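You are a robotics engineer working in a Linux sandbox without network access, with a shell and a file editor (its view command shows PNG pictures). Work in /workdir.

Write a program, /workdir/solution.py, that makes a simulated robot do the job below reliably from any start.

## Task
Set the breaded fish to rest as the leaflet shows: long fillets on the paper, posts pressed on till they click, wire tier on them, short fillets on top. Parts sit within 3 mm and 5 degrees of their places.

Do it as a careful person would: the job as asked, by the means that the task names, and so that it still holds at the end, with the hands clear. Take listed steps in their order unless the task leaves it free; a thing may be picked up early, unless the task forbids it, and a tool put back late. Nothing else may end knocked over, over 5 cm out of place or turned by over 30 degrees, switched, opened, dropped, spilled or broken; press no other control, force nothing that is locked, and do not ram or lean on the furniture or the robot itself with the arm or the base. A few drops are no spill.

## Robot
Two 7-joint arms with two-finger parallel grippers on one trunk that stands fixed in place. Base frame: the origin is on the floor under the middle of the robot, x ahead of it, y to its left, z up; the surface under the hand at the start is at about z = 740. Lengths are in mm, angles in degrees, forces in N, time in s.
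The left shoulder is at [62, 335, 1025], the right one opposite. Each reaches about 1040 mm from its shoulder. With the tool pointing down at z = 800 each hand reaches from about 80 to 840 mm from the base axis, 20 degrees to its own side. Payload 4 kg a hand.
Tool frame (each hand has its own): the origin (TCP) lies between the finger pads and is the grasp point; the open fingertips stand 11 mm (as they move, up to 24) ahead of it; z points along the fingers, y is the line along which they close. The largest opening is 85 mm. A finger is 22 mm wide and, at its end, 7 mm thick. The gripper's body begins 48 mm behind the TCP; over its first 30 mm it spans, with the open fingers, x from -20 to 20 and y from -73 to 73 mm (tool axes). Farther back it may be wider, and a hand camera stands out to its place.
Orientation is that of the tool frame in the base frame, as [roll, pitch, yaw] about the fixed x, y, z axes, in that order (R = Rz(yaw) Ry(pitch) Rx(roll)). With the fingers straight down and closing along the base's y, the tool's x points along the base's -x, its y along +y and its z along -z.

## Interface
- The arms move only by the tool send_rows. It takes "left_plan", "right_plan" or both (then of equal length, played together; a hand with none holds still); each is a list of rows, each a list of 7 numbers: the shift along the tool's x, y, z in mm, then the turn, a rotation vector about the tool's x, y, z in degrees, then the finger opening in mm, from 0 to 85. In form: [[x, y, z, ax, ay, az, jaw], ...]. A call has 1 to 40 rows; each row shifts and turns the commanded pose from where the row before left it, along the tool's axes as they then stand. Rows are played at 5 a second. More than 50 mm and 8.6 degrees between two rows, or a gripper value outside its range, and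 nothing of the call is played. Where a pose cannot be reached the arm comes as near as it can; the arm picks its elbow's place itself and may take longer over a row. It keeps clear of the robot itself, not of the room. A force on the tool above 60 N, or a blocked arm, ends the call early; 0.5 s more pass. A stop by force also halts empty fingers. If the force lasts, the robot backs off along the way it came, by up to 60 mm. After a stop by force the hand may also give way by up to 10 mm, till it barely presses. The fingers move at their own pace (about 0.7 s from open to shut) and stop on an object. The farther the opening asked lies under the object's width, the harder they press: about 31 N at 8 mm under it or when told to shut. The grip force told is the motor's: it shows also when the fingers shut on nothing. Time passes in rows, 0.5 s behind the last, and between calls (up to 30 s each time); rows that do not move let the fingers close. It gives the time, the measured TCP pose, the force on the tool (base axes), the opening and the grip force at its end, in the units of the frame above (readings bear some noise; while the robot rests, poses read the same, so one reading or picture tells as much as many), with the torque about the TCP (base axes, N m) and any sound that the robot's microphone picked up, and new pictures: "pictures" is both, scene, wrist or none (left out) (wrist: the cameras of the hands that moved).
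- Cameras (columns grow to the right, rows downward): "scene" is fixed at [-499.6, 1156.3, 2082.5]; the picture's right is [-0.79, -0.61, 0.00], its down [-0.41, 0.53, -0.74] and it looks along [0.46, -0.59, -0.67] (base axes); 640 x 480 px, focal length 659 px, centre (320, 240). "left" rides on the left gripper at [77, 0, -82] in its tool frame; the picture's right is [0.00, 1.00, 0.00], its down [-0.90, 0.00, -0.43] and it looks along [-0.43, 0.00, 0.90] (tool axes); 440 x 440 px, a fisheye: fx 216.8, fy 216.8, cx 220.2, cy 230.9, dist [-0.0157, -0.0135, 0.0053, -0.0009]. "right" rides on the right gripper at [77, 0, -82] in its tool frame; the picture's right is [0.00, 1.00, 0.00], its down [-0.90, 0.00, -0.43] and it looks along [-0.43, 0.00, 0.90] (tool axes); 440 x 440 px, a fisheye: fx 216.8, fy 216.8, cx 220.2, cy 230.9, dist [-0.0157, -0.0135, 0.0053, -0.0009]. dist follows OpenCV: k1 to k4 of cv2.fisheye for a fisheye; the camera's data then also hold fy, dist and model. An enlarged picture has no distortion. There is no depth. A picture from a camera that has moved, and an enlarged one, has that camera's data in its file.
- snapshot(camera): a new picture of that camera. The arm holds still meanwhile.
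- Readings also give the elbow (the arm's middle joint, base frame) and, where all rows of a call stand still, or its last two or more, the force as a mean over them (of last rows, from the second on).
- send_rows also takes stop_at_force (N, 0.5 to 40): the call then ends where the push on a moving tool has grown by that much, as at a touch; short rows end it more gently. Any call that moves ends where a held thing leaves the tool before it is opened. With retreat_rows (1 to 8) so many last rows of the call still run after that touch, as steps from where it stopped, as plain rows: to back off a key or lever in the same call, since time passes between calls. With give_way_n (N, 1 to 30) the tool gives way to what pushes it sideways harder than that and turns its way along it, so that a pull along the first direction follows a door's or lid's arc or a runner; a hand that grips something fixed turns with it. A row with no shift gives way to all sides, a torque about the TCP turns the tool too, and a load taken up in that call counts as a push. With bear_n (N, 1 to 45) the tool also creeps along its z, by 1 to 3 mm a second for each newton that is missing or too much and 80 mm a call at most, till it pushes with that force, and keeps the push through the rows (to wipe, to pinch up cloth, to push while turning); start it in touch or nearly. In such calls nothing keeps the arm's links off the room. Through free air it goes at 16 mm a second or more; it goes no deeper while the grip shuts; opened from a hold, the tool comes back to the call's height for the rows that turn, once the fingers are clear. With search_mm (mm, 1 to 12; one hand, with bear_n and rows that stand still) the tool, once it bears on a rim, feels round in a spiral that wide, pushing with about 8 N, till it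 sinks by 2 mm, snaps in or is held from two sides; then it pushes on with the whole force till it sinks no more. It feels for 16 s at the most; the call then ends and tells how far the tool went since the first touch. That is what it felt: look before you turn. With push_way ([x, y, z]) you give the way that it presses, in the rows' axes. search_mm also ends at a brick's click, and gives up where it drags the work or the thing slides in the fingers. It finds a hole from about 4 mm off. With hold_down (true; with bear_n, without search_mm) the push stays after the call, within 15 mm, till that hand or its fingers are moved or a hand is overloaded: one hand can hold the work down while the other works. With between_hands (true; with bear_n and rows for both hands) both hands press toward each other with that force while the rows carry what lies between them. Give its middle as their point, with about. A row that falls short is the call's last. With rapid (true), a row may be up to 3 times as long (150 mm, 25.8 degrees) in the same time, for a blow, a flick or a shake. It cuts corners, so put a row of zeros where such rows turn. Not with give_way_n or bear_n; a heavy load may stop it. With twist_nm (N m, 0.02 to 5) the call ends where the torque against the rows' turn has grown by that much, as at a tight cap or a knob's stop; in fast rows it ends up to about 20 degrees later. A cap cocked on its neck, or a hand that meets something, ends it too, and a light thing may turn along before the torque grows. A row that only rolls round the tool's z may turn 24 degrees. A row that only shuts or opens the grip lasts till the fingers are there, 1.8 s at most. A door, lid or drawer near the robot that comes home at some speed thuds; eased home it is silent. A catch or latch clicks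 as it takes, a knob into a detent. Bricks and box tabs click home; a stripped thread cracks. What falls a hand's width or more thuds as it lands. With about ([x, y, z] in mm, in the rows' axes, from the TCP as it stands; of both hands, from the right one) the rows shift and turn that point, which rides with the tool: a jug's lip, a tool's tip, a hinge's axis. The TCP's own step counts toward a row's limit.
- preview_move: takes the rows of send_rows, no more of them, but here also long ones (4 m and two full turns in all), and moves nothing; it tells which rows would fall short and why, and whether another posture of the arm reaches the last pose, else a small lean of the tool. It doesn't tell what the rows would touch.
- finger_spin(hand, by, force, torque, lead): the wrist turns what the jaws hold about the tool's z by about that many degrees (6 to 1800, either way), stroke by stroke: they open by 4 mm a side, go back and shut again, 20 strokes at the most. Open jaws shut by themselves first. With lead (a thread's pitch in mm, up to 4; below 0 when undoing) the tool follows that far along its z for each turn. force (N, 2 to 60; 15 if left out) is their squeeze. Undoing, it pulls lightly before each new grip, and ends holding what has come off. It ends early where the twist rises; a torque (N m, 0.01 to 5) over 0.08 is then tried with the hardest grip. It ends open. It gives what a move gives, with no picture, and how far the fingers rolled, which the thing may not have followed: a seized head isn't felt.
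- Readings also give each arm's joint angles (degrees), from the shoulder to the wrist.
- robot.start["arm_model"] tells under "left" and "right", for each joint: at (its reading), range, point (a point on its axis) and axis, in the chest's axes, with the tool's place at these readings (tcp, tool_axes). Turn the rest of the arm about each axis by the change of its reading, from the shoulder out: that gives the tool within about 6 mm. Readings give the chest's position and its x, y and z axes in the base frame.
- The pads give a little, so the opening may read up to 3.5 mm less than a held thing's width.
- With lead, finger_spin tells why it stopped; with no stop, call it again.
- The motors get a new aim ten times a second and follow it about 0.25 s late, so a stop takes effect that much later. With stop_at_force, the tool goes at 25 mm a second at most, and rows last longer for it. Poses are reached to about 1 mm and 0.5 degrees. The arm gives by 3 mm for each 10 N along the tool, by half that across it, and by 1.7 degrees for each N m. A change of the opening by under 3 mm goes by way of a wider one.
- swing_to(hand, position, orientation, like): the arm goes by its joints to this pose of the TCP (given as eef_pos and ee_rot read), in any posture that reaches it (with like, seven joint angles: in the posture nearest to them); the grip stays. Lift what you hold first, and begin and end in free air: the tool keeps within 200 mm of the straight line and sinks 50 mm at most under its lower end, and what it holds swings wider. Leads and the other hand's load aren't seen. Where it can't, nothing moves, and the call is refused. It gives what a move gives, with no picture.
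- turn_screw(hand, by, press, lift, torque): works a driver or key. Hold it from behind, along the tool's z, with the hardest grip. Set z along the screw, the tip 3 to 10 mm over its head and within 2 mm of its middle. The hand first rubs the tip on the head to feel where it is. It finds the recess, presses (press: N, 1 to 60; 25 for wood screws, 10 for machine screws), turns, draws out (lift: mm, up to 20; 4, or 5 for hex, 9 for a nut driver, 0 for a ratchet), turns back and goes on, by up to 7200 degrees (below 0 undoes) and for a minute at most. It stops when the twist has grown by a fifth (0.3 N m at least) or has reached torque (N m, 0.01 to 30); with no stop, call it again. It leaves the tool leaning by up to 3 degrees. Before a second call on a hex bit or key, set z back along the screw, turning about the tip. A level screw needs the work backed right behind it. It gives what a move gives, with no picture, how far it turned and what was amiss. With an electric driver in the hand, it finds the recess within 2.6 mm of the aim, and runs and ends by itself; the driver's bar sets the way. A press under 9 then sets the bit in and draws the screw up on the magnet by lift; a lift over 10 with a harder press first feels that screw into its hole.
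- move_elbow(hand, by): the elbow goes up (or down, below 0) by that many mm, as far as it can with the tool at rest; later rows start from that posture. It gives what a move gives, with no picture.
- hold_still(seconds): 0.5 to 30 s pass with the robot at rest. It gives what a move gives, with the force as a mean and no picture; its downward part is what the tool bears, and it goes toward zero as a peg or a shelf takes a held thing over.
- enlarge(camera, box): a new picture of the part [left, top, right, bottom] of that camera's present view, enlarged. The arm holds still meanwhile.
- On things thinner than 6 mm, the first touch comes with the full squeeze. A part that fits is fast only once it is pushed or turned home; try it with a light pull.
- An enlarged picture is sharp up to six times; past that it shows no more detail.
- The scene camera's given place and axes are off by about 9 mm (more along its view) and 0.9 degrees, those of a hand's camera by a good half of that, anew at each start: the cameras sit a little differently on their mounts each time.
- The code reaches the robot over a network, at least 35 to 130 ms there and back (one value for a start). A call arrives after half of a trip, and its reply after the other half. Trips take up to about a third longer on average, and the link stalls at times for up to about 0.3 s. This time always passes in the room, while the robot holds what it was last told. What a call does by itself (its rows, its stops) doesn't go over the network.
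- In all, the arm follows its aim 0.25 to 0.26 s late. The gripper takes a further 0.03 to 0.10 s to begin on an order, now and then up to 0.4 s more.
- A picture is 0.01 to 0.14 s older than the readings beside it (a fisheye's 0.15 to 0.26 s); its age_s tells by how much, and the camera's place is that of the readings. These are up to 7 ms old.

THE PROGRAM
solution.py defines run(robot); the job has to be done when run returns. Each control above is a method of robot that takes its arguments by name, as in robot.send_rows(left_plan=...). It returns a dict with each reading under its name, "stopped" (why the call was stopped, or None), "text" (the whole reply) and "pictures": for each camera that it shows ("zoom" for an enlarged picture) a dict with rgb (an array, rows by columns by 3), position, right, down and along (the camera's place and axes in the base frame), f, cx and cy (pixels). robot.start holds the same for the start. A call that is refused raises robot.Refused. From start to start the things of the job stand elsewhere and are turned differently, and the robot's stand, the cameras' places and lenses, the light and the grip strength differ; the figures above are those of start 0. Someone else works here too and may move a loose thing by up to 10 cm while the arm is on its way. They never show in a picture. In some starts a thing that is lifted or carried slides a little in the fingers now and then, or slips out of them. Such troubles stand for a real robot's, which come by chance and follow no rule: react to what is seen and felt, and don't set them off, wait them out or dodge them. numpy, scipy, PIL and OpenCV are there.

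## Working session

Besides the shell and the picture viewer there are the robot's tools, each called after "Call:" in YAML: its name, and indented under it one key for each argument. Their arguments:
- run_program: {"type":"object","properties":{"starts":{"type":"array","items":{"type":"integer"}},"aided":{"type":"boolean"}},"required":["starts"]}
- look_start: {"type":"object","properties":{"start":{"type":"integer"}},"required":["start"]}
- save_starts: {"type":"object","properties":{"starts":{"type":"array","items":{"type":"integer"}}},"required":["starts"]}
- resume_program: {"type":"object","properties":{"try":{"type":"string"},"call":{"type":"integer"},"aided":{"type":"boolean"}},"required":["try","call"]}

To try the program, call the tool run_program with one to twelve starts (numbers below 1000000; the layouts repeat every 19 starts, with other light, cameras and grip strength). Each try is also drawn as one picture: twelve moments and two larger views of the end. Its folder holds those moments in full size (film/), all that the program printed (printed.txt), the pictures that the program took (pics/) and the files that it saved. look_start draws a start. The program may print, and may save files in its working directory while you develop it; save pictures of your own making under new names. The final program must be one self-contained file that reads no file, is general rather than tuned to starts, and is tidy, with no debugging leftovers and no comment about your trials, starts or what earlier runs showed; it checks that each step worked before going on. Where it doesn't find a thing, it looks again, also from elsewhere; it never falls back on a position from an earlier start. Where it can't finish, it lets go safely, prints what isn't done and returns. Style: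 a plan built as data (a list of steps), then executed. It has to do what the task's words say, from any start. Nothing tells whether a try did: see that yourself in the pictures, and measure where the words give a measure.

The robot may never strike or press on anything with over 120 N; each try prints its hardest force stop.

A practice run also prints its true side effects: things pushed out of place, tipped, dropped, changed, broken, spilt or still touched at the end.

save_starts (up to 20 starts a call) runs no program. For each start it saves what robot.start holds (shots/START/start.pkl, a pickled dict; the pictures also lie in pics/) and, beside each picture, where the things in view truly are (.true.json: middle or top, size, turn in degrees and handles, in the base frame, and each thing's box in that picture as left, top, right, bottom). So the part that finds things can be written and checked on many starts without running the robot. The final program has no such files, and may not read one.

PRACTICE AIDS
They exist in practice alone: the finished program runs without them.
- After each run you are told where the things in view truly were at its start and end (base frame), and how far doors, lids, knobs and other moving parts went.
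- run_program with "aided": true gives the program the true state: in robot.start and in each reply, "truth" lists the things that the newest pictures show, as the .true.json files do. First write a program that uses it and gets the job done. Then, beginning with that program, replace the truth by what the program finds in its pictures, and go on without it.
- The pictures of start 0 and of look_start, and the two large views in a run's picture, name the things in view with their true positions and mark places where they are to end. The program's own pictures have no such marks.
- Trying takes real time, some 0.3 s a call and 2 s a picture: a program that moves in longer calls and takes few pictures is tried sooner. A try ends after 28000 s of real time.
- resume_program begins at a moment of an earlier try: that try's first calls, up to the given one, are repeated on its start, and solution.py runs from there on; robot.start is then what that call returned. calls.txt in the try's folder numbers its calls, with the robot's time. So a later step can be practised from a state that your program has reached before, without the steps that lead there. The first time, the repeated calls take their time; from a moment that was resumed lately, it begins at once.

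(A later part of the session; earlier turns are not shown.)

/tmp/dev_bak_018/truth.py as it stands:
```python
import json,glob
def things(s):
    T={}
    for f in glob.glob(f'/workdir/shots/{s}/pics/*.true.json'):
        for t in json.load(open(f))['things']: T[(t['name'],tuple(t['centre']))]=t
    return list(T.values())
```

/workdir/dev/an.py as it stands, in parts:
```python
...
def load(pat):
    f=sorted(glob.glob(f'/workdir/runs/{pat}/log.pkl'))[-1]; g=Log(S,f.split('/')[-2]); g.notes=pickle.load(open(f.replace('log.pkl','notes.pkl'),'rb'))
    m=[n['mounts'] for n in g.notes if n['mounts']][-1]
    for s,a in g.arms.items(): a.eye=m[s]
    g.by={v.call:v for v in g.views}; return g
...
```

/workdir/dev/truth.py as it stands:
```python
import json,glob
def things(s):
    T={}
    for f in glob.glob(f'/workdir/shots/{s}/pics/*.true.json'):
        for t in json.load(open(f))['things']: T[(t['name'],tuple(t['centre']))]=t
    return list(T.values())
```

```bash
cd /workdir/dev; cat f_scene.py; cat devtail.py inject.py
```

```text
# ---------------------------------------------------------------- what stands on the table

WHOLE_TABLE = (190.0, -680.0), (920.0, 820.0)
ROOM = np.array([-380.0, 1150.0])  # the hands stay between these distances to the left of the tray's middle
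TABLE_EDGE = 215.0                 # and the table begins this far before it
LYING = turn(y=82.0) @ shift(z=-27.5)


def nearest(views, pose, most=3):
    """The views that show a place best."""
    views = [view for view in views if view.sees(apply(pose, block(12, 12, 10))).mean() > 0.7] or list(views)
    views.sort(key=lambda view: apart(view.camera, pose))
    return [view for view in views[:most] if apart(view.camera, pose) < apart(views[0].camera, pose) + 170.0]


def stray(kind, a, b):
    """How far any point of a thing lies from itself at two poses."""
    return np.linalg.norm(apply(a, kind.cloud) - apply(b, kind.cloud), axis=1).max()


def around(pose, distance):
    return pose[:2, 3] - distance, pose[:2, 3] + distance


class Relief:
    """How high the things stand, mm by mm, each taken as wider than it is by a spare margin."""

    LOW, SIZE = np.array([100.0, -800.0]), np.array([1000, 1800])

    def __init__(self, things, room, spare):
        right, left = np.clip(room - self.LOW[1], 1, self.SIZE[1] - 1).astype(int)
        self.heights = np.full(self.SIZE[::-1], np.inf, np.float32)
        self.heights[right:left] = TABLE
        slabs = [apply(thing.pose, skin(box + np.outer([-spare, spare], [1, 1, 0]), np.inf))
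                 for thing in things for box in thing.kind.boxes]
        for slab in sorted(slabs, key=lambda corners: corners[:, 2].max()):
            ring = cv2.convexHull(np.rint(16 * (slab[:, :2] - self.LOW)).astype(np.int32))
            cv2.fillConvexPoly(self.heights, ring, float(slab[:, 2].max()), shift=4)

    def hits(self, points):
        """How many of the points lie in or under something."""
        columns, rows = np.clip(np.rint(points[:, :2] - self.LOW).astype(int), 0, self.SIZE - 1).T
        return np.count_nonzero(points[:, 2] < self.heights[rows, columns])

    def admits(self, tool, jaw):
        """Whether the hand can come straight down to this pose."""
        cloud = hand_cloud(round(jaw))
        points = apply(tool, cloud)
        return not self.hits(points) and points[cloud[:, 2] < -40.0, 2].min() > TABLE + 14.0


class Scene:
    """The things that have been found, and the ways to find them."""

    def __init__(self, things=()):
        self.things = list(things)
        self.doubted = []  # things that a near look did not bear out
        self.snags = []    # poses of the tool that the fingers could not get down to

    def all(self, *kinds):
        return [thing for thing in self.things if thing.kind in kinds]

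    def one(self, kind, place=None):
        return next((thing for thing in self.all(kind) if place in (None, thing.place)), None)

    @property
    def missing(self):
        counts = {TRAY: 1, LONG: 4, POST: 4, TIER: 1, SHORT: 4}
        return [kind for kind, count in counts.items() if len(self.all(kind)) < count]

    @property
    def screens(self):
        return self.all(TRAY, PAN)

    @property
    def levels(self):
        """About how high fillets may lie."""
        return [TABLE + 10.0] + [TABLE + TIER_SEAT] * bool(self.one(TIER, 0))

    @property
    def ceiling(self):
        """The height above which a hand or its load passes over everything but the leaflet."""
        return max([TABLE + 80.0] + [t.cloud[:, 2].max() for t in self.things if t.kind is not LEAFLET]) + 22.0

    def spot(self, kind, number):
        """The pose of a place in the frame of the pan."""
        if kind is POST:
            return shift(*STUDS[number], SEAT)
        if kind is TIER:
            return shift(z=TIER_SEAT)
        if kind is LONG:
            return shift(SLOTS[number], 0.0, PAPER)
        play = inverse(self.one(PAN).pose) @ (self.one(TIER, 0) or self.one(PAN)).pose
        return shift(SLOTS[number] + play[0, 3] / 2, play[1, 3] / 2, TIER_SEAT + WIRES)

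    def support(self, x, y):
        """The height at which a fillet rests there."""
        tier, pan, tray = self.one(TIER, 0), self.one(PAN), self.one(TRAY)
        floors = ((tier, 150, 93, TIER_SEAT + WIRES), (pan, 160, 104, PAPER), (tray, 157, 170, LINER))
        return TABLE + next((z for thing, a, b, z in floors if thing and thing.covers([x, y, 0.0], a, b)), 0.0)

    def relief(self, without=None, spare=1.0):
        room = ROOM + (self.one(TRAY).pose[1, 3] if self.one(TRAY) else -205.0)
        return Relief([thing for thing in self.things if thing is not without], room, spare)

    # -- finding

    def rough_poses(self, kind, views, area):
        """Where outlines from above suggest the pan, the tray, the tier or the leaflet."""
        if kind is LEAFLET:
            strip, behind = Part(block(210, 25, 0.0), COLD), (self.one(PAN).pose[0, 3] + 60.0, area[0][1])
            places = scan([strip], views, TABLE + np.array([0, 15, 30]), range(-130, -49, 3), behind, area[1], 25)
            return [flat(x, y, TABLE, yaw) @ shift(y=-20.0) for x, y, yaw in places]
        feet = [TABLE + BOARD] + [TABLE + TIER_SEAT] * bool(self.one(POST, len(STUDS) - 1)) if kind is TIER else [TABLE]
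        height, yaws, poses = kind.parts[0].points[:, 2].mean(), range(-224, -44, 2), []
        for foot in feet:
            places = scan(kind.parts, views, [foot + height], yaws, *area, 4)
            for view in views if kind is PAN else ():  # till the cameras are calibrated, their views may not agree
                places += scan(kind.parts, [view], foot + height + np.array([-12, 0, 12]), yaws, *area, 1)
            poses += [flat(x, y, foot, yaw) for x, y, yaw in places]
        return poses

    def find_large(self, kind, views, area=WHOLE_TABLE):
        """Look for the pan, the tray, the tier or the leaflet, and note where it is."""
        fits = [self.weigh(Thing(kind, pose), nearest(views, pose, 4)) for pose in self.rough_poses(kind, views, area)]
        pose, quality = max(fits, key=lambda found: found[1])
        if quality < kind.sure:
            return None
        if not self.one(kind):
            self.things.append(Thing(kind, pose))
        thing = self.one(kind)
        thing.pose = pose if pose[:, 0] @ thing.pose[:, 0] > 0.0 else pose @ turn(z=180.0)
        return thing

    def weigh(self, thing, views):
        """Like refit, for a large thing at a rough place, and for cameras that may not yet agree."""
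        kind = thing.kind
        pose, quality = self.refit(thing, views, 14.0)
        if kind is TIER:
            return pose, min(fit([handle], pose, views, (2,), 1.0)[1] for handle in kind.parts)
        screens = self.all(TRAY) if kind is LEAFLET else [thing] * (kind is PAN)
        whole = [replace(part, hazy=0.1) for part in kind.parts]
        starts = [fit(whole, pose, [view], (0, 1, 2, 5), 20.0, screens)[0] for view in views]
        fits = [fit(whole, start, [view], (0, 1, 2, 5), 7.0, screens)[1] for start, view in zip(starts, views)]
        alone = np.mean(sorted(fits)[-2:])
        return pose, (max(quality, alone) + alone) / 2

    def refit(self, thing, views, reach=7.0):
        """The pose near the known one that fits these views best, and its quality."""
        kind, pose, free = thing.kind, thing.pose, LEVEL
        parts, screens = kind.parts, [other for other in self.screens if other.kind is not kind]
        if kind is PAN:
            screens = [thing]
        elif kind is TIER:
            free = (0, 1, 2, 4, 5) if len(views) > 1 and thing.place is None else LEVEL
        elif thing.propped and len(views) > 1:
            pose, quality = fit(parts, pose, views, ANY_WAY, reach, screens)
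            roll = np.degrees(np.arctan2(pose[2, 0], pose[2, 2]))  # an outline tells too little of it
            return pose @ shift(z=10.0) @ turn(y=roll) @ shift(z=-10.0), quality
        elif thing.fallen:
            parts, free, screens = parts + [PIN], (0, 1, 2, 3, 4) if len(views) > 1 else (0, 1, 2), self.all(TRAY)
        elif kind is POST:
            free = (0, 1)
            if len(views) > 1:
                pose = fit(parts, pose, views, (0, 1, 2), reach, screens)[0]
                x, y, z = pose[:3, 3]
                pose = raised(pose, min(self.support(x, y) - z, TABLE + BOARD - z, key=abs))
        return fit(parts, pose, views, free, reach, screens)

    def either_way(self, fillet, views, reach=7.0):
        """Like refit, but the fillet may also lie the other way round."""
        turned = Thing(fillet.kind, fillet.pose @ turn(z=180.0))
        return max((self.refit(each, views, reach) for each in (fillet, turned)), key=lambda found: found[1])

    def fillets_in(self, views, area, most):
        """What looks like a fillet in the area, with its quality."""
        found = []
        for kind, level in itertools.product(FILLETS, self.levels):
            for x, y, yaw in scan(kind.parts, views, [level + 8.0], range(0, 360, 8), *area, most, 2.5):
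                pose = flat(x, y, self.support(x, y), yaw)
                if abs(pose[2, 3] - level) < 25.0:
                    pose, quality = self.either_way(Thing(kind, pose), nearest(views, pose))
                    found.append((Thing(kind, pose), quality + 0.04 * (kind is LONG)))
        return found

    def propped_in(self, views, kind):
        """What looks like a fillet that rests on a rim or on another fillet, with its quality."""
        found = []
        for level in self.levels:
            for x, y, yaw in scan(kind.parts, views, [level + 25.0], range(0, 360, 8), *WHOLE_TABLE, 12, 2.5):
                fillet = Thing(kind, flat(x, y, level + 14.0, yaw) @ turn(x=1.0))
                near = nearest(views, fillet.pose, 4)
                for reach in (14.0, 7.0):
                    fillet.pose, quality = self.either_way(fillet, near, reach)
                found.append((fillet, quality - 0.08 - 0.2 * (len(near) < 2)))
        return found

    def posts_in(self, views, area):
        """What looks like a standing or a fallen post in the area, with its quality."""
        def known(points):
            rims = [(PAN, (167, 111), (122, 90)), (TRAY, (166, 178), (141, 154))]
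            hidden = [t.covers(points, *out) & ~t.covers(points, *inner) for k, out, inner in rims for t in self.all(k)]
            return np.any(hidden + [self.on_leaflet(points)], 0)

        feet = [place[:2] for place in scan(POST.parts, views, [TABLE + 4.0], [0.0], *area, 8)]
        spots = [spot for spot in dark_spots(views, *area, known)[:14] if np.hypot(*(feet - spot).T).min() > 6.0]
        found = []
        for x, y in [foot for foot in feet if not known([*foot, TABLE])] + spots:
            near = nearest(views, shift(x, y, TABLE + 20.0), 4)
            pose, quality = self.refit(Thing(POST, shift(x, y, self.support(x, y) + 3.0)), near, 9.0)
            if quality < POST.sure:
                guesses = [flat(x, y, self.support(x, y) + 13.0, yaw) @ LYING for yaw in range(0, 360, 30)]
                fits = sorted((self.refit(Thing(POST, guess), near, 12.0) for guess in guesses), key=lambda f: -f[1])
                fits = [self.refit(Thing(POST, guess), near) for guess, _ in fits[:3]]
                pose, quality = max([(pose, quality)] + [(p, q - 0.08) for p, q in fits], key=lambda each: each[1])
            found.append((Thing(POST, pose), quality - 0.1 * (len(near) < 2)))
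        return found

    def on_leaflet(self, points):
        leaflet = self.one(LEAFLET)
        if not leaflet:
            return np.zeros(np.shape(points)[:-1], bool)
        return Thing(LEAFLET, leaflet.pose @ shift(y=200.0)).covers(points, 235, 208)

    def admit(self, found, strict):
        """Note those of the things found that are new, the surest first."""
        def doubted(thing):
            return any(map(thing.overlaps, self.doubted))

        def rank(thing, quality):
            on_wires = thing.pose[2, 3] > TABLE + TIER_SEAT  # it may be what shows through from below
            return 0.2 * doubted(thing) + 0.15 * on_wires - quality

        for thing, quality in sorted(found, key=lambda each: rank(*each)):
            new = not any(map(thing.overlaps, self.all(POST, *FILLETS)))
            wanted = len(self.all(thing.kind)) < 4 and not self.on_leaflet(thing.pose[:3, 3])
            sure = quality > thing.kind.sure + 0.06 and not doubted(thing)
            if new and wanted and (sure if strict else quality > thing.kind.sure - 0.04):
                self.things.append(thing)

    def take_stock(self, views, strict):
        """Find anew everything that is not on the stand."""
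        self.things = [thing for thing in self.things if thing.place is not None or thing.kind in (PAN, TRAY, LEAFLET)]
        for kind in (TRAY, LEAFLET) if self.one(TIER, 0) else (TRAY, LEAFLET, TIER):
            self.find_large(kind, views)
        self.admit(self.fillets_in(views, WHOLE_TABLE, 16), strict)
        for kind in self.missing:
            if kind is POST:
                self.admit(self.posts_in(views, WHOLE_TABLE), strict)
            elif kind in FILLETS and not strict:
                self.admit(self.propped_in(views, kind), strict)

    def confirm(self, thing, views):
        """Bring a thing's pose up to date where it is plainly seen near its known place."""
        pose, quality = (self.either_way if thing.kind in FILLETS else self.refit)(thing, views)
        if quality > thing.kind.sure + 0.05:
            thing.pose = pose
        return quality > thing.kind.sure + 0.05

    def follow(self, thing, views):
        """Look for a thing at and round its known place. False if it is gone."""
        kind, area = thing.kind, around(thing.pose, 190.0)
        if self.confirm(thing, views):
            return True
        if kind in (PAN, TIER):
            return bool(self.find_large(kind, views, around(thing.pose, 330.0)))
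        others = [other for other in self.all(LONG, SHORT, POST) if other is not thing]
        found = self.fillets_in(views, area, 10) if kind in FILLETS else self.posts_in(views, area)
        fits = [(new.pose, quality) for new, quality in found if new.kind is kind and not any(map(new.overlaps, others))]
        pose, quality = self.refit(thing, views)
        pose, quality = max(fits + [(pose, quality + 0.07)], key=lambda each: each[1])
        if quality > kind.sure:
            thing.pose = pose
        return quality > kind.sure

    def move_stand(self, change):
        """Note that the pan has moved, and with it all that has been set on it."""
        for thing in self.things:
            if thing.kind is PAN or thing.place is not None:
                thing.pose = change @ thing.pose




# ======== development only
import pickle as _pickle, time as _time, traceback as _tb
class Recorder:
    def __init__(self, robot):
        self._r=robot; self.start=robot.start; self.Refused=robot.Refused; self.log=[('start',{},self._pack(robot.start),'')]; self.tag=''; self.notes=[]
    def _pack(self,r):
        r=dict(r)
        r['pictures']={c:{**p,'rgb':cv2.imencode('.png',np.ascontiguousarray(p['rgb']))[1].tobytes()} for c,p in (r.get('pictures') or {}).items()}
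        return r
    def __getattr__(self,n):
        f=getattr(self._r,n)
        def g(**k):
            r=f(**k); self.log.append((n,k,self._pack(r),self.tag)); return r
        return g
    def save(self): _pickle.dump(self.log,open('log.pkl','wb')); _pickle.dump(self.notes,open('notes.pkl','wb'))
_run=run
def run(robot):
    robot=Recorder(robot)
    def simple(x):
        if isinstance(x,Thing): return ('Thing',x.kind.name,x.pose.copy(),x.place)
        if isinstance(x,Move): return ('Move',x.arm.side,x.grip,x.jaw,x.spot,x.cost,x.final)
        if isinstance(x,Kind): return x.name
        if isinstance(x,Arm): return x.side
        if isinstance(x,View): return ('View',x.call)
        if isinstance(x,(list,tuple)): return [simple(y) for y in x]
        return x
    v0=View.__init__
    def v1(self,*a): v0(self,*a); self.call=len(robot.log)-1
    View.__init__=v1
    jobs=[]
    def spy(cls,name,state=False):
        f=getattr(cls,name)
        def g(self,*a,**k):
            if cls is Job and not jobs: jobs.append(self)
            before=simple(a); c0=len(robot.log)-1; out='raised'; t0=_time.process_time()
            if state: robot.tag=name
            try:
                r=f(self,*a,**k); out=simple(r); return r
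            except Exception as e:
                out='raised '+repr(e); raise
            finally:
                j=jobs[0] if jobs else None
                robot.notes.append(dict(name=name,calls=(c0,len(robot.log)-1),args=before,out=out,cpu=_time.process_time()-t0,
                    things=simple(j.scene.things) if j else None,held=j and j.held and (j.held.arm.side,j.held.thing.kind.name,j.held.load.copy()),mounts=j and {a.side:a.eye.copy() for a in j.arms}))
        setattr(cls,name,g); return f,g
    for st in PLAN:
        n=st.action.__name__
        if n!='g' and getattr(Job,n).__name__!='g': spy(Job,n,True)
        if n!='g': st.action=getattr(Job,n)
    for n in ('choose','take','see_load','let_go','check_stand','views_round','watch','drag','recover','approach','push_home','side_views'):
        if hasattr(Job,n): spy(Job,n)
    for n in ('find_large','admit','take_stock'): spy(Scene,n)
    f0=fit; fits=[]
    def f1(parts,pose,views,*a,**k):
        r=f0(parts,pose,views,*a,**k); fits.append((len(robot.log)-1,[v.call for v in views],r[0],r[1])); return r
    globals()['fit']=f1; robot.notes.append(dict(name='fits',calls=(0,0),args=[],out=fits,cpu=0,things=None,held=None,mounts=None))
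    c0=calibrate
    def c1(arm,views,pan):
        r=c0(arm,views,pan); robot.notes.append(dict(name='calibrate',calls=(len(robot.log)-1,)*2,args=[arm.side,len(views)],out=r,cpu=0,things=None,held=None,mounts=None)); return r
    globals()['calibrate']=c1
    try: _run(robot)
    except Exception: _tb.print_exc(file=__import__('sys').stdout)
    finally: robot.save(); print('calls',len(robot.log),'pics',sum(len(x[2]['pictures']) for x in robot.log),'t',robot.log[-1][2]['time'],'cpu',round(_time.process_time()))

# ======== development only: drops on purpose
_carry=Job.carry; _count={}
def _drop(self,spot,height):
    kind=self.held.thing.kind; arm=self.held.arm
    if not hasattr(self,'rng'):
        self.rng=np.random.default_rng(int(abs(arm.robot.start['left_eef_pos'][0]*977+arm.robot.start['right_eef_pos'][1]*131+arm.robot.start['pictures']['left']['f']*1e4)))
        self.when={k:int(self.rng.integers(1,5)) for k in (LONG,SHORT)}; self.when[TIER]=self.when[POST]=0
    if arm.pose[2,3]-self.held.thing.pose[2,3]<90 and apart(arm.pose@self.held.load,self.held.thing.pose)<8 and self.held.thing.place is None:
        _count[kind]=_count.get(kind,0)+1
        if _count[kind]==self.when[kind]:
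            share=self.rng.uniform(.1,.9); goal=raised(self.over(spot),height); glide=arm.glide
            def cutshort(poses):
                glide(poses[:max(1,int(len(poses)*share))])
                print('DROP',kind.name,(arm.pose@self.held.load)[:3,3].round(),'call',len(arm.robot.log))
                jaw=arm.jaw; arm.grip(kind.width+8); arm.play([arm.aim]*3); arm.grip(jaw); arm.play([arm.aim]*3)
                raise Trouble('dropped on purpose')
            arm.glide=cutshort
            try: self.go(arm,goal)
            finally: del arm.glide
    return _carry(self,spot,height)
Job.carry=_drop
```

```bash
cd /workdir/dev; cat an.py show.py t_droop.py t_pic.py ed.py; ls /workdir; ls /workdir/tries 2>/dev/null | tail -30
```

```text
import sys,time,re; sys.path.insert(0,'/workdir/dev')
from off import *
from truth import things
S=build('a_core','b_arm','c_view','d_fit','e_shapes','f_scene','g_plan','h_job'); globals().update({k:v for k,v in S.__dict__.items() if not k.startswith('_') and k!='run'})
np.set_printoptions(suppress=True,precision=2,linewidth=160)
KINDS={k.name:k for k in (LONG,SHORT,PAN,TRAY,POST,TIER,LEAFLET)}
WORD={LONG:'long',SHORT:'short',PAN:'pan',TRAY:'tray',POST:'post',TIER:'tier',LEAFLET:'leaflet'}
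def load(pat):
    f=sorted(glob.glob(f'/workdir/runs/{pat}/log.pkl'))[-1]; g=Log(S,f.split('/')[-2]); g.notes=pickle.load(open(f.replace('log.pkl','notes.pkl'),'rb'))
    m=[n['mounts'] for n in g.notes if n['mounts']][-1]
    for s,a in g.arms.items(): a.eye=m[s]
    g.by={v.call:v for v in g.views}; return g
def loads(pat):
    for f in sorted(glob.glob(f'/workdir/runs/{pat}/log.pkl')): yield load(f.split('/')[-2])
def scene_of(note):
    sc=Scene(); sc.things=[Thing(KINDS[k],p,pl) for _,k,p,pl in note['things']]; return sc
def draw(v,things,scale=2,gain=1.0,col=(255,0,255)):
    im=cv2.resize(np.clip(v.rgb*gain,0,255).astype('u1'),None,fx=scale,fy=scale,interpolation=cv2.INTER_CUBIC)
    for t in things:
        for p in t.kind.parts:
            P=apply(t.pose,p.silhouette(apply(inverse(t.pose),v.camera[:3,3]),72)); P=P[v.sees(P)]
            for q in v.project(P): cv2.circle(im,tuple(np.rint((q+.5)*scale-.5).astype(int).tolist()),1,col,-1)
    cv2.putText(im,str(v.call),(5,25),0,.8,(255,255,0),2); return im
from an import *
def truth_at(g,c,kind,pose):
    for i in range(c,max(c-3,-1),-1):
        T=[t for t in g.L[i][2].get('truth') or [] if WORD[kind] in t['name']]
        if T:
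            mid=apply(pose,[0,0,{POST:36,TIER:21.5}.get(kind,10.5)]); t=min(T,key=lambda t:np.linalg.norm(mid-t['centre']))
            d=(mid-t['centre']); d=d if kind is POST else turn(z=-yaw_of(pose))[:3,:3]@d
            return f"err {d.round(1)} "+('' if kind is POST else f"{wrap(yaw_of(pose)-t['yaw']):.1f}")+(f" tilt {t['tilt']}/{tilt_of(pose):.0f}" if t['tilt'] or tilt_of(pose)>1 else '')
    return 'no truth'
def show(g,lo=0,hi=1e9,only=None):
    for n in sorted(g.notes,key=lambda n:n['calls'][1]):
        c=n['calls'][1]; nm=n['name']
        if not lo<=c<=hi or nm in('admit','find_large','approach','fits') or only and nm not in only: continue
        s=''
        if nm=='choose' and not isinstance(n['out'],str):
            m,t=n['out']; s=f"{t[1]} at {t[2][:3,3].round()} {m[1]} jaw {m[3]} lean {tilt_of(m[2]@turn(y=180)):.0f} cost {m[5]:.1f} {'' if m[6] else 'NOT FINAL'}"
        elif nm=='watch':
            a=n['args'][0]; k=KINDS[a[1]]; c2=[t for t in n['things'] if t[1]==a[1]]
            if isinstance(n['out'],str): s=n['out']
            else:
                t=min(c2,key=lambda t:apart(t[2],a[2])); s=f"{a[1]} moved {(inverse(a[2])@t[2])[:3,3].round(1)} {wrap(yaw_of(t[2])-yaw_of(a[2])):.1f} "+truth_at(g,c,k,t[2])
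        elif nm=='see_load' and n['held']:
            side,k,load=n['held']; tool=[v for v in g.views if v.call<=c and v.arm.side==side][-1].tool; s=f"{k} load {load[:3,3].round(1)} "+truth_at(g,c,KINDS[k],tool@load)
        elif nm in('check_pan','check_stand','calibrate_camera'):
            s=truth_at(g,c,PAN,scene_of(n).one(PAN).pose)+f" calls {n['calls']}"
        elif nm=='take_stock': s=str([(t[1][:2],*t[2][:2,3].round().astype(int).tolist()) for t in n['things']])
        else: s=f"{[a for a in n['args'] if isinstance(a,(str,int))]} -> {n['out'] if isinstance(n['out'],(str,bool,np.bool_,float)) else ''}"
        if nm in('watch','see_load','check_pan','check_stand'): s+=' q '+' '.join([f'{f[3]:.2f}' for m in g.notes if m['name']=='fits' for f in m['out'] if f[0]==c][:3])
        print(c,f"t{g.L[c][2].get('time',0):.0f}" if 'time' in g.L[c][2] else '',nm,s)
def calls(g,lo,hi):
    for i in range(lo,hi+1):
        n,k,r,tag=g.L[i]
        if n=='snapshot': print(i,'snapshot',k['camera']); continue
        for s in ('left','right'):
            if s+'_plan' in k or k.get('hand')==s:
                extra=[l[:230] for l in r['text'].split('\n') if not re.match(r'(left|right)[_ ]|time|chest|truth',l)]
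                print(i,n[:4],s[0],len(k.get(s+'_plan',[])),{a:b for a,b in k.items() if 'plan' not in a and a!='push_way'},r[s+'_eef_pos'],r[s+'_ee_rot'],'F',r[s+'_ft_force'],'w',r[s+'_grip_width'],*extra)
if __name__=='__main__':
    g=load(sys.argv[1]); a=[int(x) for x in sys.argv[3:]]
    (calls if sys.argv[2:3]==['calls'] else show)(g,*a)
from an import *
for g in loads(sys.argv[1]):
    tk=[n for n in g.notes if n['name']=='take' and n['args'][0][1]=='tier' and n['out'] is True]
    if not tk: continue
    c=tk[-1]['calls'][1]; s=tk[-1]['args'][1][1]; e=min([n['calls'][0] for n in g.notes if n['name']=='let_go' and n['calls'][0]>c],default=c+10)
    T=[(i-c,t['tilt']) for i in range(c-1,e+1) for t in g.L[i][2].get('truth') or [] if 'tier' in t['name']]
    R=[(i-c,g.L[i][2]) for i in range(c-1,e+1) if s+'_wrist_torque' in g.L[i][2]]
    print(g.name[4:],s,'lean',round(tilt_of(tk[-1]['args'][1][2]@turn(y=180))),'grip',R[1][1][s+'_finger_force'],'w',R[1][1][s+'_grip_width'],'Fz',R[1][1][s+'_ft_force'][2],'tilts',[t for _,t in T],'tq',[round(float(np.hypot(*r[s+'_wrist_torque'][:2])),2) for _,r in R[1:4]])
from show import *
g=load(sys.argv[1]); ims=[]
for c in map(int,sys.argv[2:]):
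    n=[n for n in g.notes if n['things'] and n['calls'][1]>=c]; n=min(n,key=lambda n:n['calls'][1])
    ims.append(draw(g.by[c],scene_of(n).things,1.5,1.3))
while len(ims)%3: ims.append(ims[0]*0)
cv2.imwrite('/workdir/my/a.png',np.vstack([np.hstack(ims[i:i+3]) for i in range(0,len(ims),3)])[...,::-1])
def sub(f,a,b):
    s=open(f).read(); assert s.count(a)==1,(f,a,s.count(a)); open(f,'w').write(s.replace(a,b))
def cut(f,a,b,new):
    s=open(f).read(); i=s.index(a); j=s.index(b,i) if b else len(s); open(f,'w').write(s[:i]+new+s[j:])
dev
my
pics
runs
shots
solution.py
start0
```

```bash
cd /workdir/dev; export OMP_NUM_THREADS=1 OPENBLAS_NUM_THREADS=1; timeout 550 python3 -u t_droop.py '01[3-9]*'; ls ../runs | tr '\n' ' '
```

```text
start51 left lean 0 grip 23.4 w 13.2 Fz -2.6 tilts [0, 1, 1, 1, 1, 1, 1, 1, 1, 0, 0, 0, 0, 0, 0, 0] tq [0.34, 0.35, 0.38]
start57 left lean 0 grip 22.5 w 12.9 Fz -2.6 tilts [0, 1, 1, 1, 1, 1, 1, 1, 0, 0, 0, 0, 0, 0, 0] tq [0.38, 0.35, 0.34]
start58 left lean 0 grip 39.7 w 12.8 Fz -2.8 tilts [0, 1, 2, 2, 2, 2, 2, 2, 0, 0, 0, 0, 0, 0, 0] tq [0.35, 0.35, 0.33]
start65 left lean 0 grip 37.3 w 12.8 Fz -3.1 tilts [0, 1, 2, 2, 2, 2, 2, 2, 0, 0, 0, 0, 0, 0, 0] tq [0.37, 0.4, 0.42]
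start58 left lean 0 grip 39.5 w 12.6 Fz -2.3 tilts [0, 0, 2, 2, 2, 2, 2, 2, 0, 0, 0, 0, 0, 0, 0] tq [0.34, 0.36, 0.38]
start65 left lean 0 grip 36.7 w 13.2 Fz -3.1 tilts [0, 0, 2, 2, 2, 2, 2, 2, 2, 2, 2, 2, 2, 2, 2, 2, 0, 0, 0, 0, 0, 0, 0] tq [0.39, 0.38, 0.4]
start71 left lean 0 grip 34.7 w 12.9 Fz -2.4 tilts [0, 0, 2, 2, 2, 2, 2, 2, 2, 2, 0, 0, 0, 1, 1, 1, 0] tq [0.37, 0.36, 0.38]
start74 left lean 0 grip 43.7 w 12.5 Fz -2.0 tilts [0, 0, 2, 2, 2, 2, 2, 2, 2, 2, 0, 0, 0, 0, 1, 1, 0] tq [0.33, 0.4, 0.4]
start79 left lean 0 grip 29.7 w 12.7 Fz -1.6 tilts [0, 0, 2, 2, 2, 2, 2, 2, 0, 0, 0, 0, 0, 0, 0] tq [0.39, 0.38, 0.38]
start80 left lean 0 grip 33.9 w 12.6 Fz -2.6 tilts [0, 1, 2, 2, 2, 2, 2, 2, 2, 2, 2, 2, 0, 0, 0, 0, 1, 1, 0] tq [0.31, 0.4, 0.37]
start82 left lean 0 grip 40.2 w 12.8 Fz -2.1 tilts [0, 1, 2, 2, 2, 2, 2, 2, 0, 0, 0, 0, 0, 0, 0] tq [0.36, 0.36, 0.38]
start91 left lean 0 grip 19.5 w 13.0 Fz -1.9 tilts [0, 2, 6, 6, 6, 6, 6, 6, 6, 6, 6, 6, 3, 3, 3, 3, 2, 3, 0] tq [0.38, 0.13, 0.17]
start100 left lean 0 grip 37.7 w 13.0 Fz -3.7 tilts [0, 0, 2, 1, 1, 1, 1, 1, 0, 0, 0, 0, 0, 0, 0] tq [0.36, 0.38, 0.39]
start102 left lean 0 grip 22.8 w 13.4 Fz -3.1 tilts [0, 2, 1, 1, 1, 1, 1, 1, 1, 1, 0, 0, 0, 0, 0, 0, 0] tq [0.38, 0.35, 0.36]
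start103 left lean 0 grip 39.5 w 12.7 Fz -2.5 tilts [0, 0, 2, 2, 2, 2, 2, 1, 1, 1, 1, 1, 1, 1, 0, 0, 0, 0, 0, 0, 0] tq [0.4, 0.33, 0.36]
start105 left lean 0 grip 22.4 w 12.7 Fz -2.5 tilts [0, 1, 1, 1, 1, 1, 1, 1, 1, 1, 0, 0, 0, 1, 1, 1, 0] tq [0.39, 0.38, 0.37]
start106 left lean 0 grip 21.2 w 13.3 Fz -3.1 tilts [0, 2, 2, 2, 2, 2, 2, 2, 2, 2, 0, 0, 0, 0, 0, 0, 0] tq [0.4, 0.33, 0.38]
start108 left lean 0 grip 24.8 w 13.2 Fz -2.6 tilts [0, 2, 1, 1, 1, 1, 1, 1, 1, 1, 1, 1, 0, 0, 0, 0, 0, 0, 0] tq [0.4, 0.36, 0.36]
start111 left lean 0 grip 39.8 w 12.7 Fz -2.7 tilts [0, 1, 2, 2, 2, 2, 2, 2, 0, 0, 0, 0, 0, 1, 1] tq [0.35, 0.41, 0.33]
start112 left lean 0 grip 28.3 w 13.0 Fz -2.3 tilts [0, 1, 2, 2, 2, 2, 2, 2, 2, 2, 2, 2, 2, 2, 0, 0, 0, 0, 0, 0, 0] tq [0.39, 0.41, 0.36]
start113 left lean 0 grip 41.7 w 12.8 Fz -3.1 tilts [0, 0, 2, 2, 2, 2, 2, 2, 0, 0, 0, 0, 0, 0, 0] tq [0.37, 0.37, 0.38]
start95 left lean 0 grip 38.8 w 12.8 Fz -3.0 tilts [0, 1, 2, 2, 2, 2, 2, 2, 0, 0, 0, 0, 0, 1, 0] tq [0.35, 0.41, 0.38]
start96 left lean 0 grip 36.1 w 13.0 Fz -2.4 tilts [0, 1, 2, 2, 2, 2, 2, 2, 0, 0, 0, 1, 1, 0, 0] tq [0.39, 0.34, 0.39]
start119 left lean 0 grip 24.8 w 12.9 Fz -2.5 tilts [0, 1, 1, 1, 1, 1, 1, 1, 1, 1, 1, 1, 1, 1, 0, 0, 0, 0, 0, 0, 0] tq [0.34, 0.32, 0.36]
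start127 left lean 0 grip 26.0 w 13.2 Fz -2.4 tilts [0, 1, 1, 1, 1, 1, 1, 1, 1, 1, 1, 0, 0, 0, 0, 0, 0, 0] tq [0.37, 0.36, 0.4]
start220 left lean 0 grip 24.8 w 13.3 Fz -2.0 tilts [0, 2, 1, 1, 1, 1, 1, 1, 1, 1, 0, 0, 0, 0, 0, 0, 0] tq [0.35, 0.35, 0.37]
start222 left lean 0 grip 25.4 w 12.7 Fz -4.1 tilts [0, 1, 1, 1, 1, 1, 1, 1, 1, 1, 1, 0, 0, 0, 0, 0, 0, 0] tq [0.33, 0.41, 0.36]
start223 right lean 0 grip 37.1 w 13.0 Fz -2.4 tilts [0, 0, 1, 1, 1, 1, 1, 1, 1, 1, 1, 1, 1, 1, 1, 1, 0, 0, 0, 0, 0, 0, 0] tq [0.39, 0.38, 0.37]
start224 left lean 0 grip 28.6 w 12.9 Fz -2.6 tilts [0, 1, 19, 19, 19, 19, 19, 19, 19, 19, 19, 19, 17, 17, 17, 15, 15, 15, 15] tq [0.38, 0.23, 0.18]
start225 right lean 0 grip 28.7 w 13.5 Fz -3.6 tilts [0, 5, 0, 1, 1, 1, 1, 1, 1, 1, 1, 1, 1, 1, 1, 1, 0, 0, 0, 0, 1, 1, 0] tq [0.43, 0.35, 0.39]
start226 left lean 0 grip 35.1 w 12.6 Fz -2.6 tilts [0, 1, 2, 2, 2, 2, 2, 2, 2, 2, 0, 0, 0, 0, 0, 0, 0] tq [0.34, 0.36, 0.36]
start227 left lean 0 grip 29.1 w 12.8 Fz -3.0 tilts [0, 1, 1, 1, 1, 1, 1, 1, 0, 0, 0, 0, 0, 0, 0] tq [0.39, 0.37, 0.37]
002_start5 003_start5 004_start5 005_start5 006_start17 007_start4 007_start8 008_start19 008_start20 008_start21 008_start22 008_start25 008_start26 008_start29 008_start31 008_start32 008_start33 008_start35 008_start36 009_start19 010_start51 011_start51 012_start38 012_start51 013_start57 013_start58 013_start59 013_start65 013_start74 014_start51 014_start57 014_start58 014_start59 014_start65 014_start74 015_start58 015_start59 015_start65 015_start71 015_start74 015_start79 015_start80 015_start82 015_start88 015_start91 016_start100 016_start102 016_start103 016_start104 016_start105 016_start106 016_start108 016_start111 016_start112 016_start113 016_start95 016_start96 017_start104 017_start114 017_start116 017_start118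 017_start119 017_start122 017_start127 017_start129 018_start200 018_start201 018_start202 018_start203 018_start204 018_start205 018_start206 018_start207 018_start208 018_start209 019_start116 019_start127 019_start220 019_start221 019_start222 019_start223 019_start224 019_start225 019_start226 019_start227 
```

```bash
cd /workdir/dev; export OMP_NUM_THREADS=1 OPENBLAS_NUM_THREADS=1; python3 show.py 019_start224 calls 405 445 | cut -c1-260
```

```text
405 move l 0 {'hand': 'left', 'by': 300.0} [606.5, 183.0, 877.8] [-179.9, -24.1, -108.7] F [0.2, -0.2, 0.6] w 85.4
406 send l 6 {} [626.5, 242.9, 881.8] [-179.9, -48.9, -108.9] F [0.6, -1.3, 0.5] w 85.4
407 move l 0 {'hand': 'left', 'by': 300.0} [626.1, 243.8, 881.4] [-180.0, -48.8, -108.7] F [-0.6, 0.8, 0.7] w 85.4
408 send l 5 {} [631.7, 259.2, 883.7] [179.8, -55.0, -108.5] F [0.0, 0.1, -0.1] w 85.4
409 snapshot left
410 send l 40 {} [524.0, 561.2, 904.3] [172.1, 8.1, 26.4] F [-0.3, 1.4, -0.5] w 39.6
411 send l 1 {} [520.5, 568.7, 904.7] [173.0, 7.7, 30.1] F [-0.8, 0.7, -1.2] w 39.6
412 move l 0 {'hand': 'left', 'by': 300.0} [521.8, 568.6, 904.7] [173.0, 7.7, 30.0] F [0.4, -0.6, 0.3] w 39.6
413 send l 5 {} [507.9, 605.5, 907.2] [178.1, 4.4, 47.1] F [-0.3, 0.6, -0.3] w 40.0
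414 move l 0 {'hand': 'left', 'by': 300.0} [507.6, 605.7, 906.8] [178.1, 4.4, 47.5] F [0.4, 0.5, -0.7] w 39.4
415 send l 8 {} [495.9, 640.6, 910.6] [-179.8, -0.2, 62.9] F [0.4, -0.2, 0.2] w 39.4
416 snapshot left
417 send l 6 {} [494.9, 642.3, 845.5] [-179.8, -0.1, 62.9] F [0.7, 0.1, 0.5] w 39.4
418 snapshot left
419 send l 4 {} [496.9, 641.0, 834.5] [-179.8, -0.1, 62.9] F [0.1, 0.4, 0.8] w 39.4
420 send l 3 {} [497.3, 641.1, 826.5] [179.7, 0.1, 62.4] F [-0.2, -0.9, -0.1] w 39.4
421 send l 8 {'stop_at_force': 5.0} [496.8, 641.3, 794.8] [179.8, 0.2, 62.4] F [1.2, -0.7, -0.1] w 39.4
422 send l 1 {} [496.8, 641.4, 794.9] [179.8, 0.1, 62.5] F [-0.5, 0.9, 0.0] w 12.9
423 send l 7 {} [496.5, 641.4, 818.7] [179.9, 0.2, 62.4] F [0.0, 1.4, -2.6] w 12.9
424 send l 28 {} [588.2, 296.5, 898.4] [176.6, 0.1, 2.4] F [0.8, -0.6, -1.4] w 15.6
425 send r 21 {} [603.5, 12.7, 1005.0] [-179.8, -10.2, 93.1] F [0.8, -0.6, 0.5] w 85.0
426 snapshot right
427 send r 8 {} [607.1, -63.4, 1015.4] [179.7, -41.0, 93.1] F [-0.4, 0.6, 0.2] w 85.0
428 move r 0 {'hand': 'right', 'by': 300.0} [607.3, -63.7, 1014.4] [179.8, -40.9, 93.0] F [-0.1, -0.5, 0.0] w 85.0
429 send r 3 {} [608.4, -93.0, 1018.5] [179.7, -53.0, 93.1] F [-0.6, 0.2, 0.1] w 85.0
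430 move r 0 {'hand': 'right', 'by': 300.0} [608.7, -92.9, 1018.1] [179.7, -53.0, 93.1] F [0.5, -0.3, 0.3] w 85.0
431 send r 4 {} [610.0, -98.4, 1019.7] [179.7, -55.0, 93.1] F [-0.6, -0.1, -0.3] w 85.0
432 snapshot right
433 snapshot left
434 send l 6 {} [588.9, 298.9, 887.3] [177.2, 0.0, 2.4] F [-1.0, 5.4, 0.6] w 14.8
435 snapshot right
436 snapshot left
437 send l 3 {} [589.2, 301.0, 881.5] [177.1, -0.2, 2.3] F [0.8, 9.9, 2.4] w 14.8
438 send l 3 {} [589.2, 300.8, 881.4] [177.4, -0.4, 2.4] F [0.9, 15.1, 10.0] w 14.8
439 send l 4 {} [589.7, 300.7, 881.2] [177.4, -0.4, 2.3] F [-2.4, 19.3, 21.0] w 14.8
440 send l 8 {'stop_at_force': 6.0} [589.9, 301.2, 881.3] [177.8, -0.3, 2.1] F [-1.0, 1.2, 0.1] w 14.8 stopped in row 3 (left hand): the force on the tool changed by as much as was asked; the commanded pose now lies on the row's line, as far along as the tool 
441 send l 1 {} [590.0, 300.5, 880.5] [177.3, -0.5, 2.1] F [0.7, -0.2, 0.6] w 34.0
442 send l 8 {} [590.3, 301.0, 930.5] [177.3, -0.5, 2.1] F [0.5, -0.9, -0.5] w 34.0
443 snapshot right
444 snapshot left
445 send l 14 {} [310.6, 588.9, 939.2] [179.7, -0.1, 0.4] F [-0.6, 0.2, -0.1] w 34.0
```

```bash
cd /workdir/dev; export OMP_NUM_THREADS=1 OPENBLAS_NUM_THREADS=1; python3 - <<'E'
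from an import *
g=load('019_start224')
ims=[cv2.resize(g.by[c].rgb,None,fx=2,fy=2,interpolation=cv2.INTER_CUBIC) for c in (409,418,426,433)]
cv2.imwrite('/workdir/my/a.png',np.vstack([np.hstack(ims[:2]),np.hstack(ims[2:])])[...,::-1])
print([t for t in g.L[418][2]['truth'] if 'tier' in t['name']])
E
ls /workdir/my | head -100
```

```text
[{'name': 'upper wire tier', 'centre': [621.0, 577.0, 769.0], 'size': [301.0, 187.0, 43.0], 'yaw': 153.0, 'tilt': 0, 'foot_top_z': [748.0, 791.0]}]
a.png
b.png
c.png
scenes0.png
scenes1.png
```

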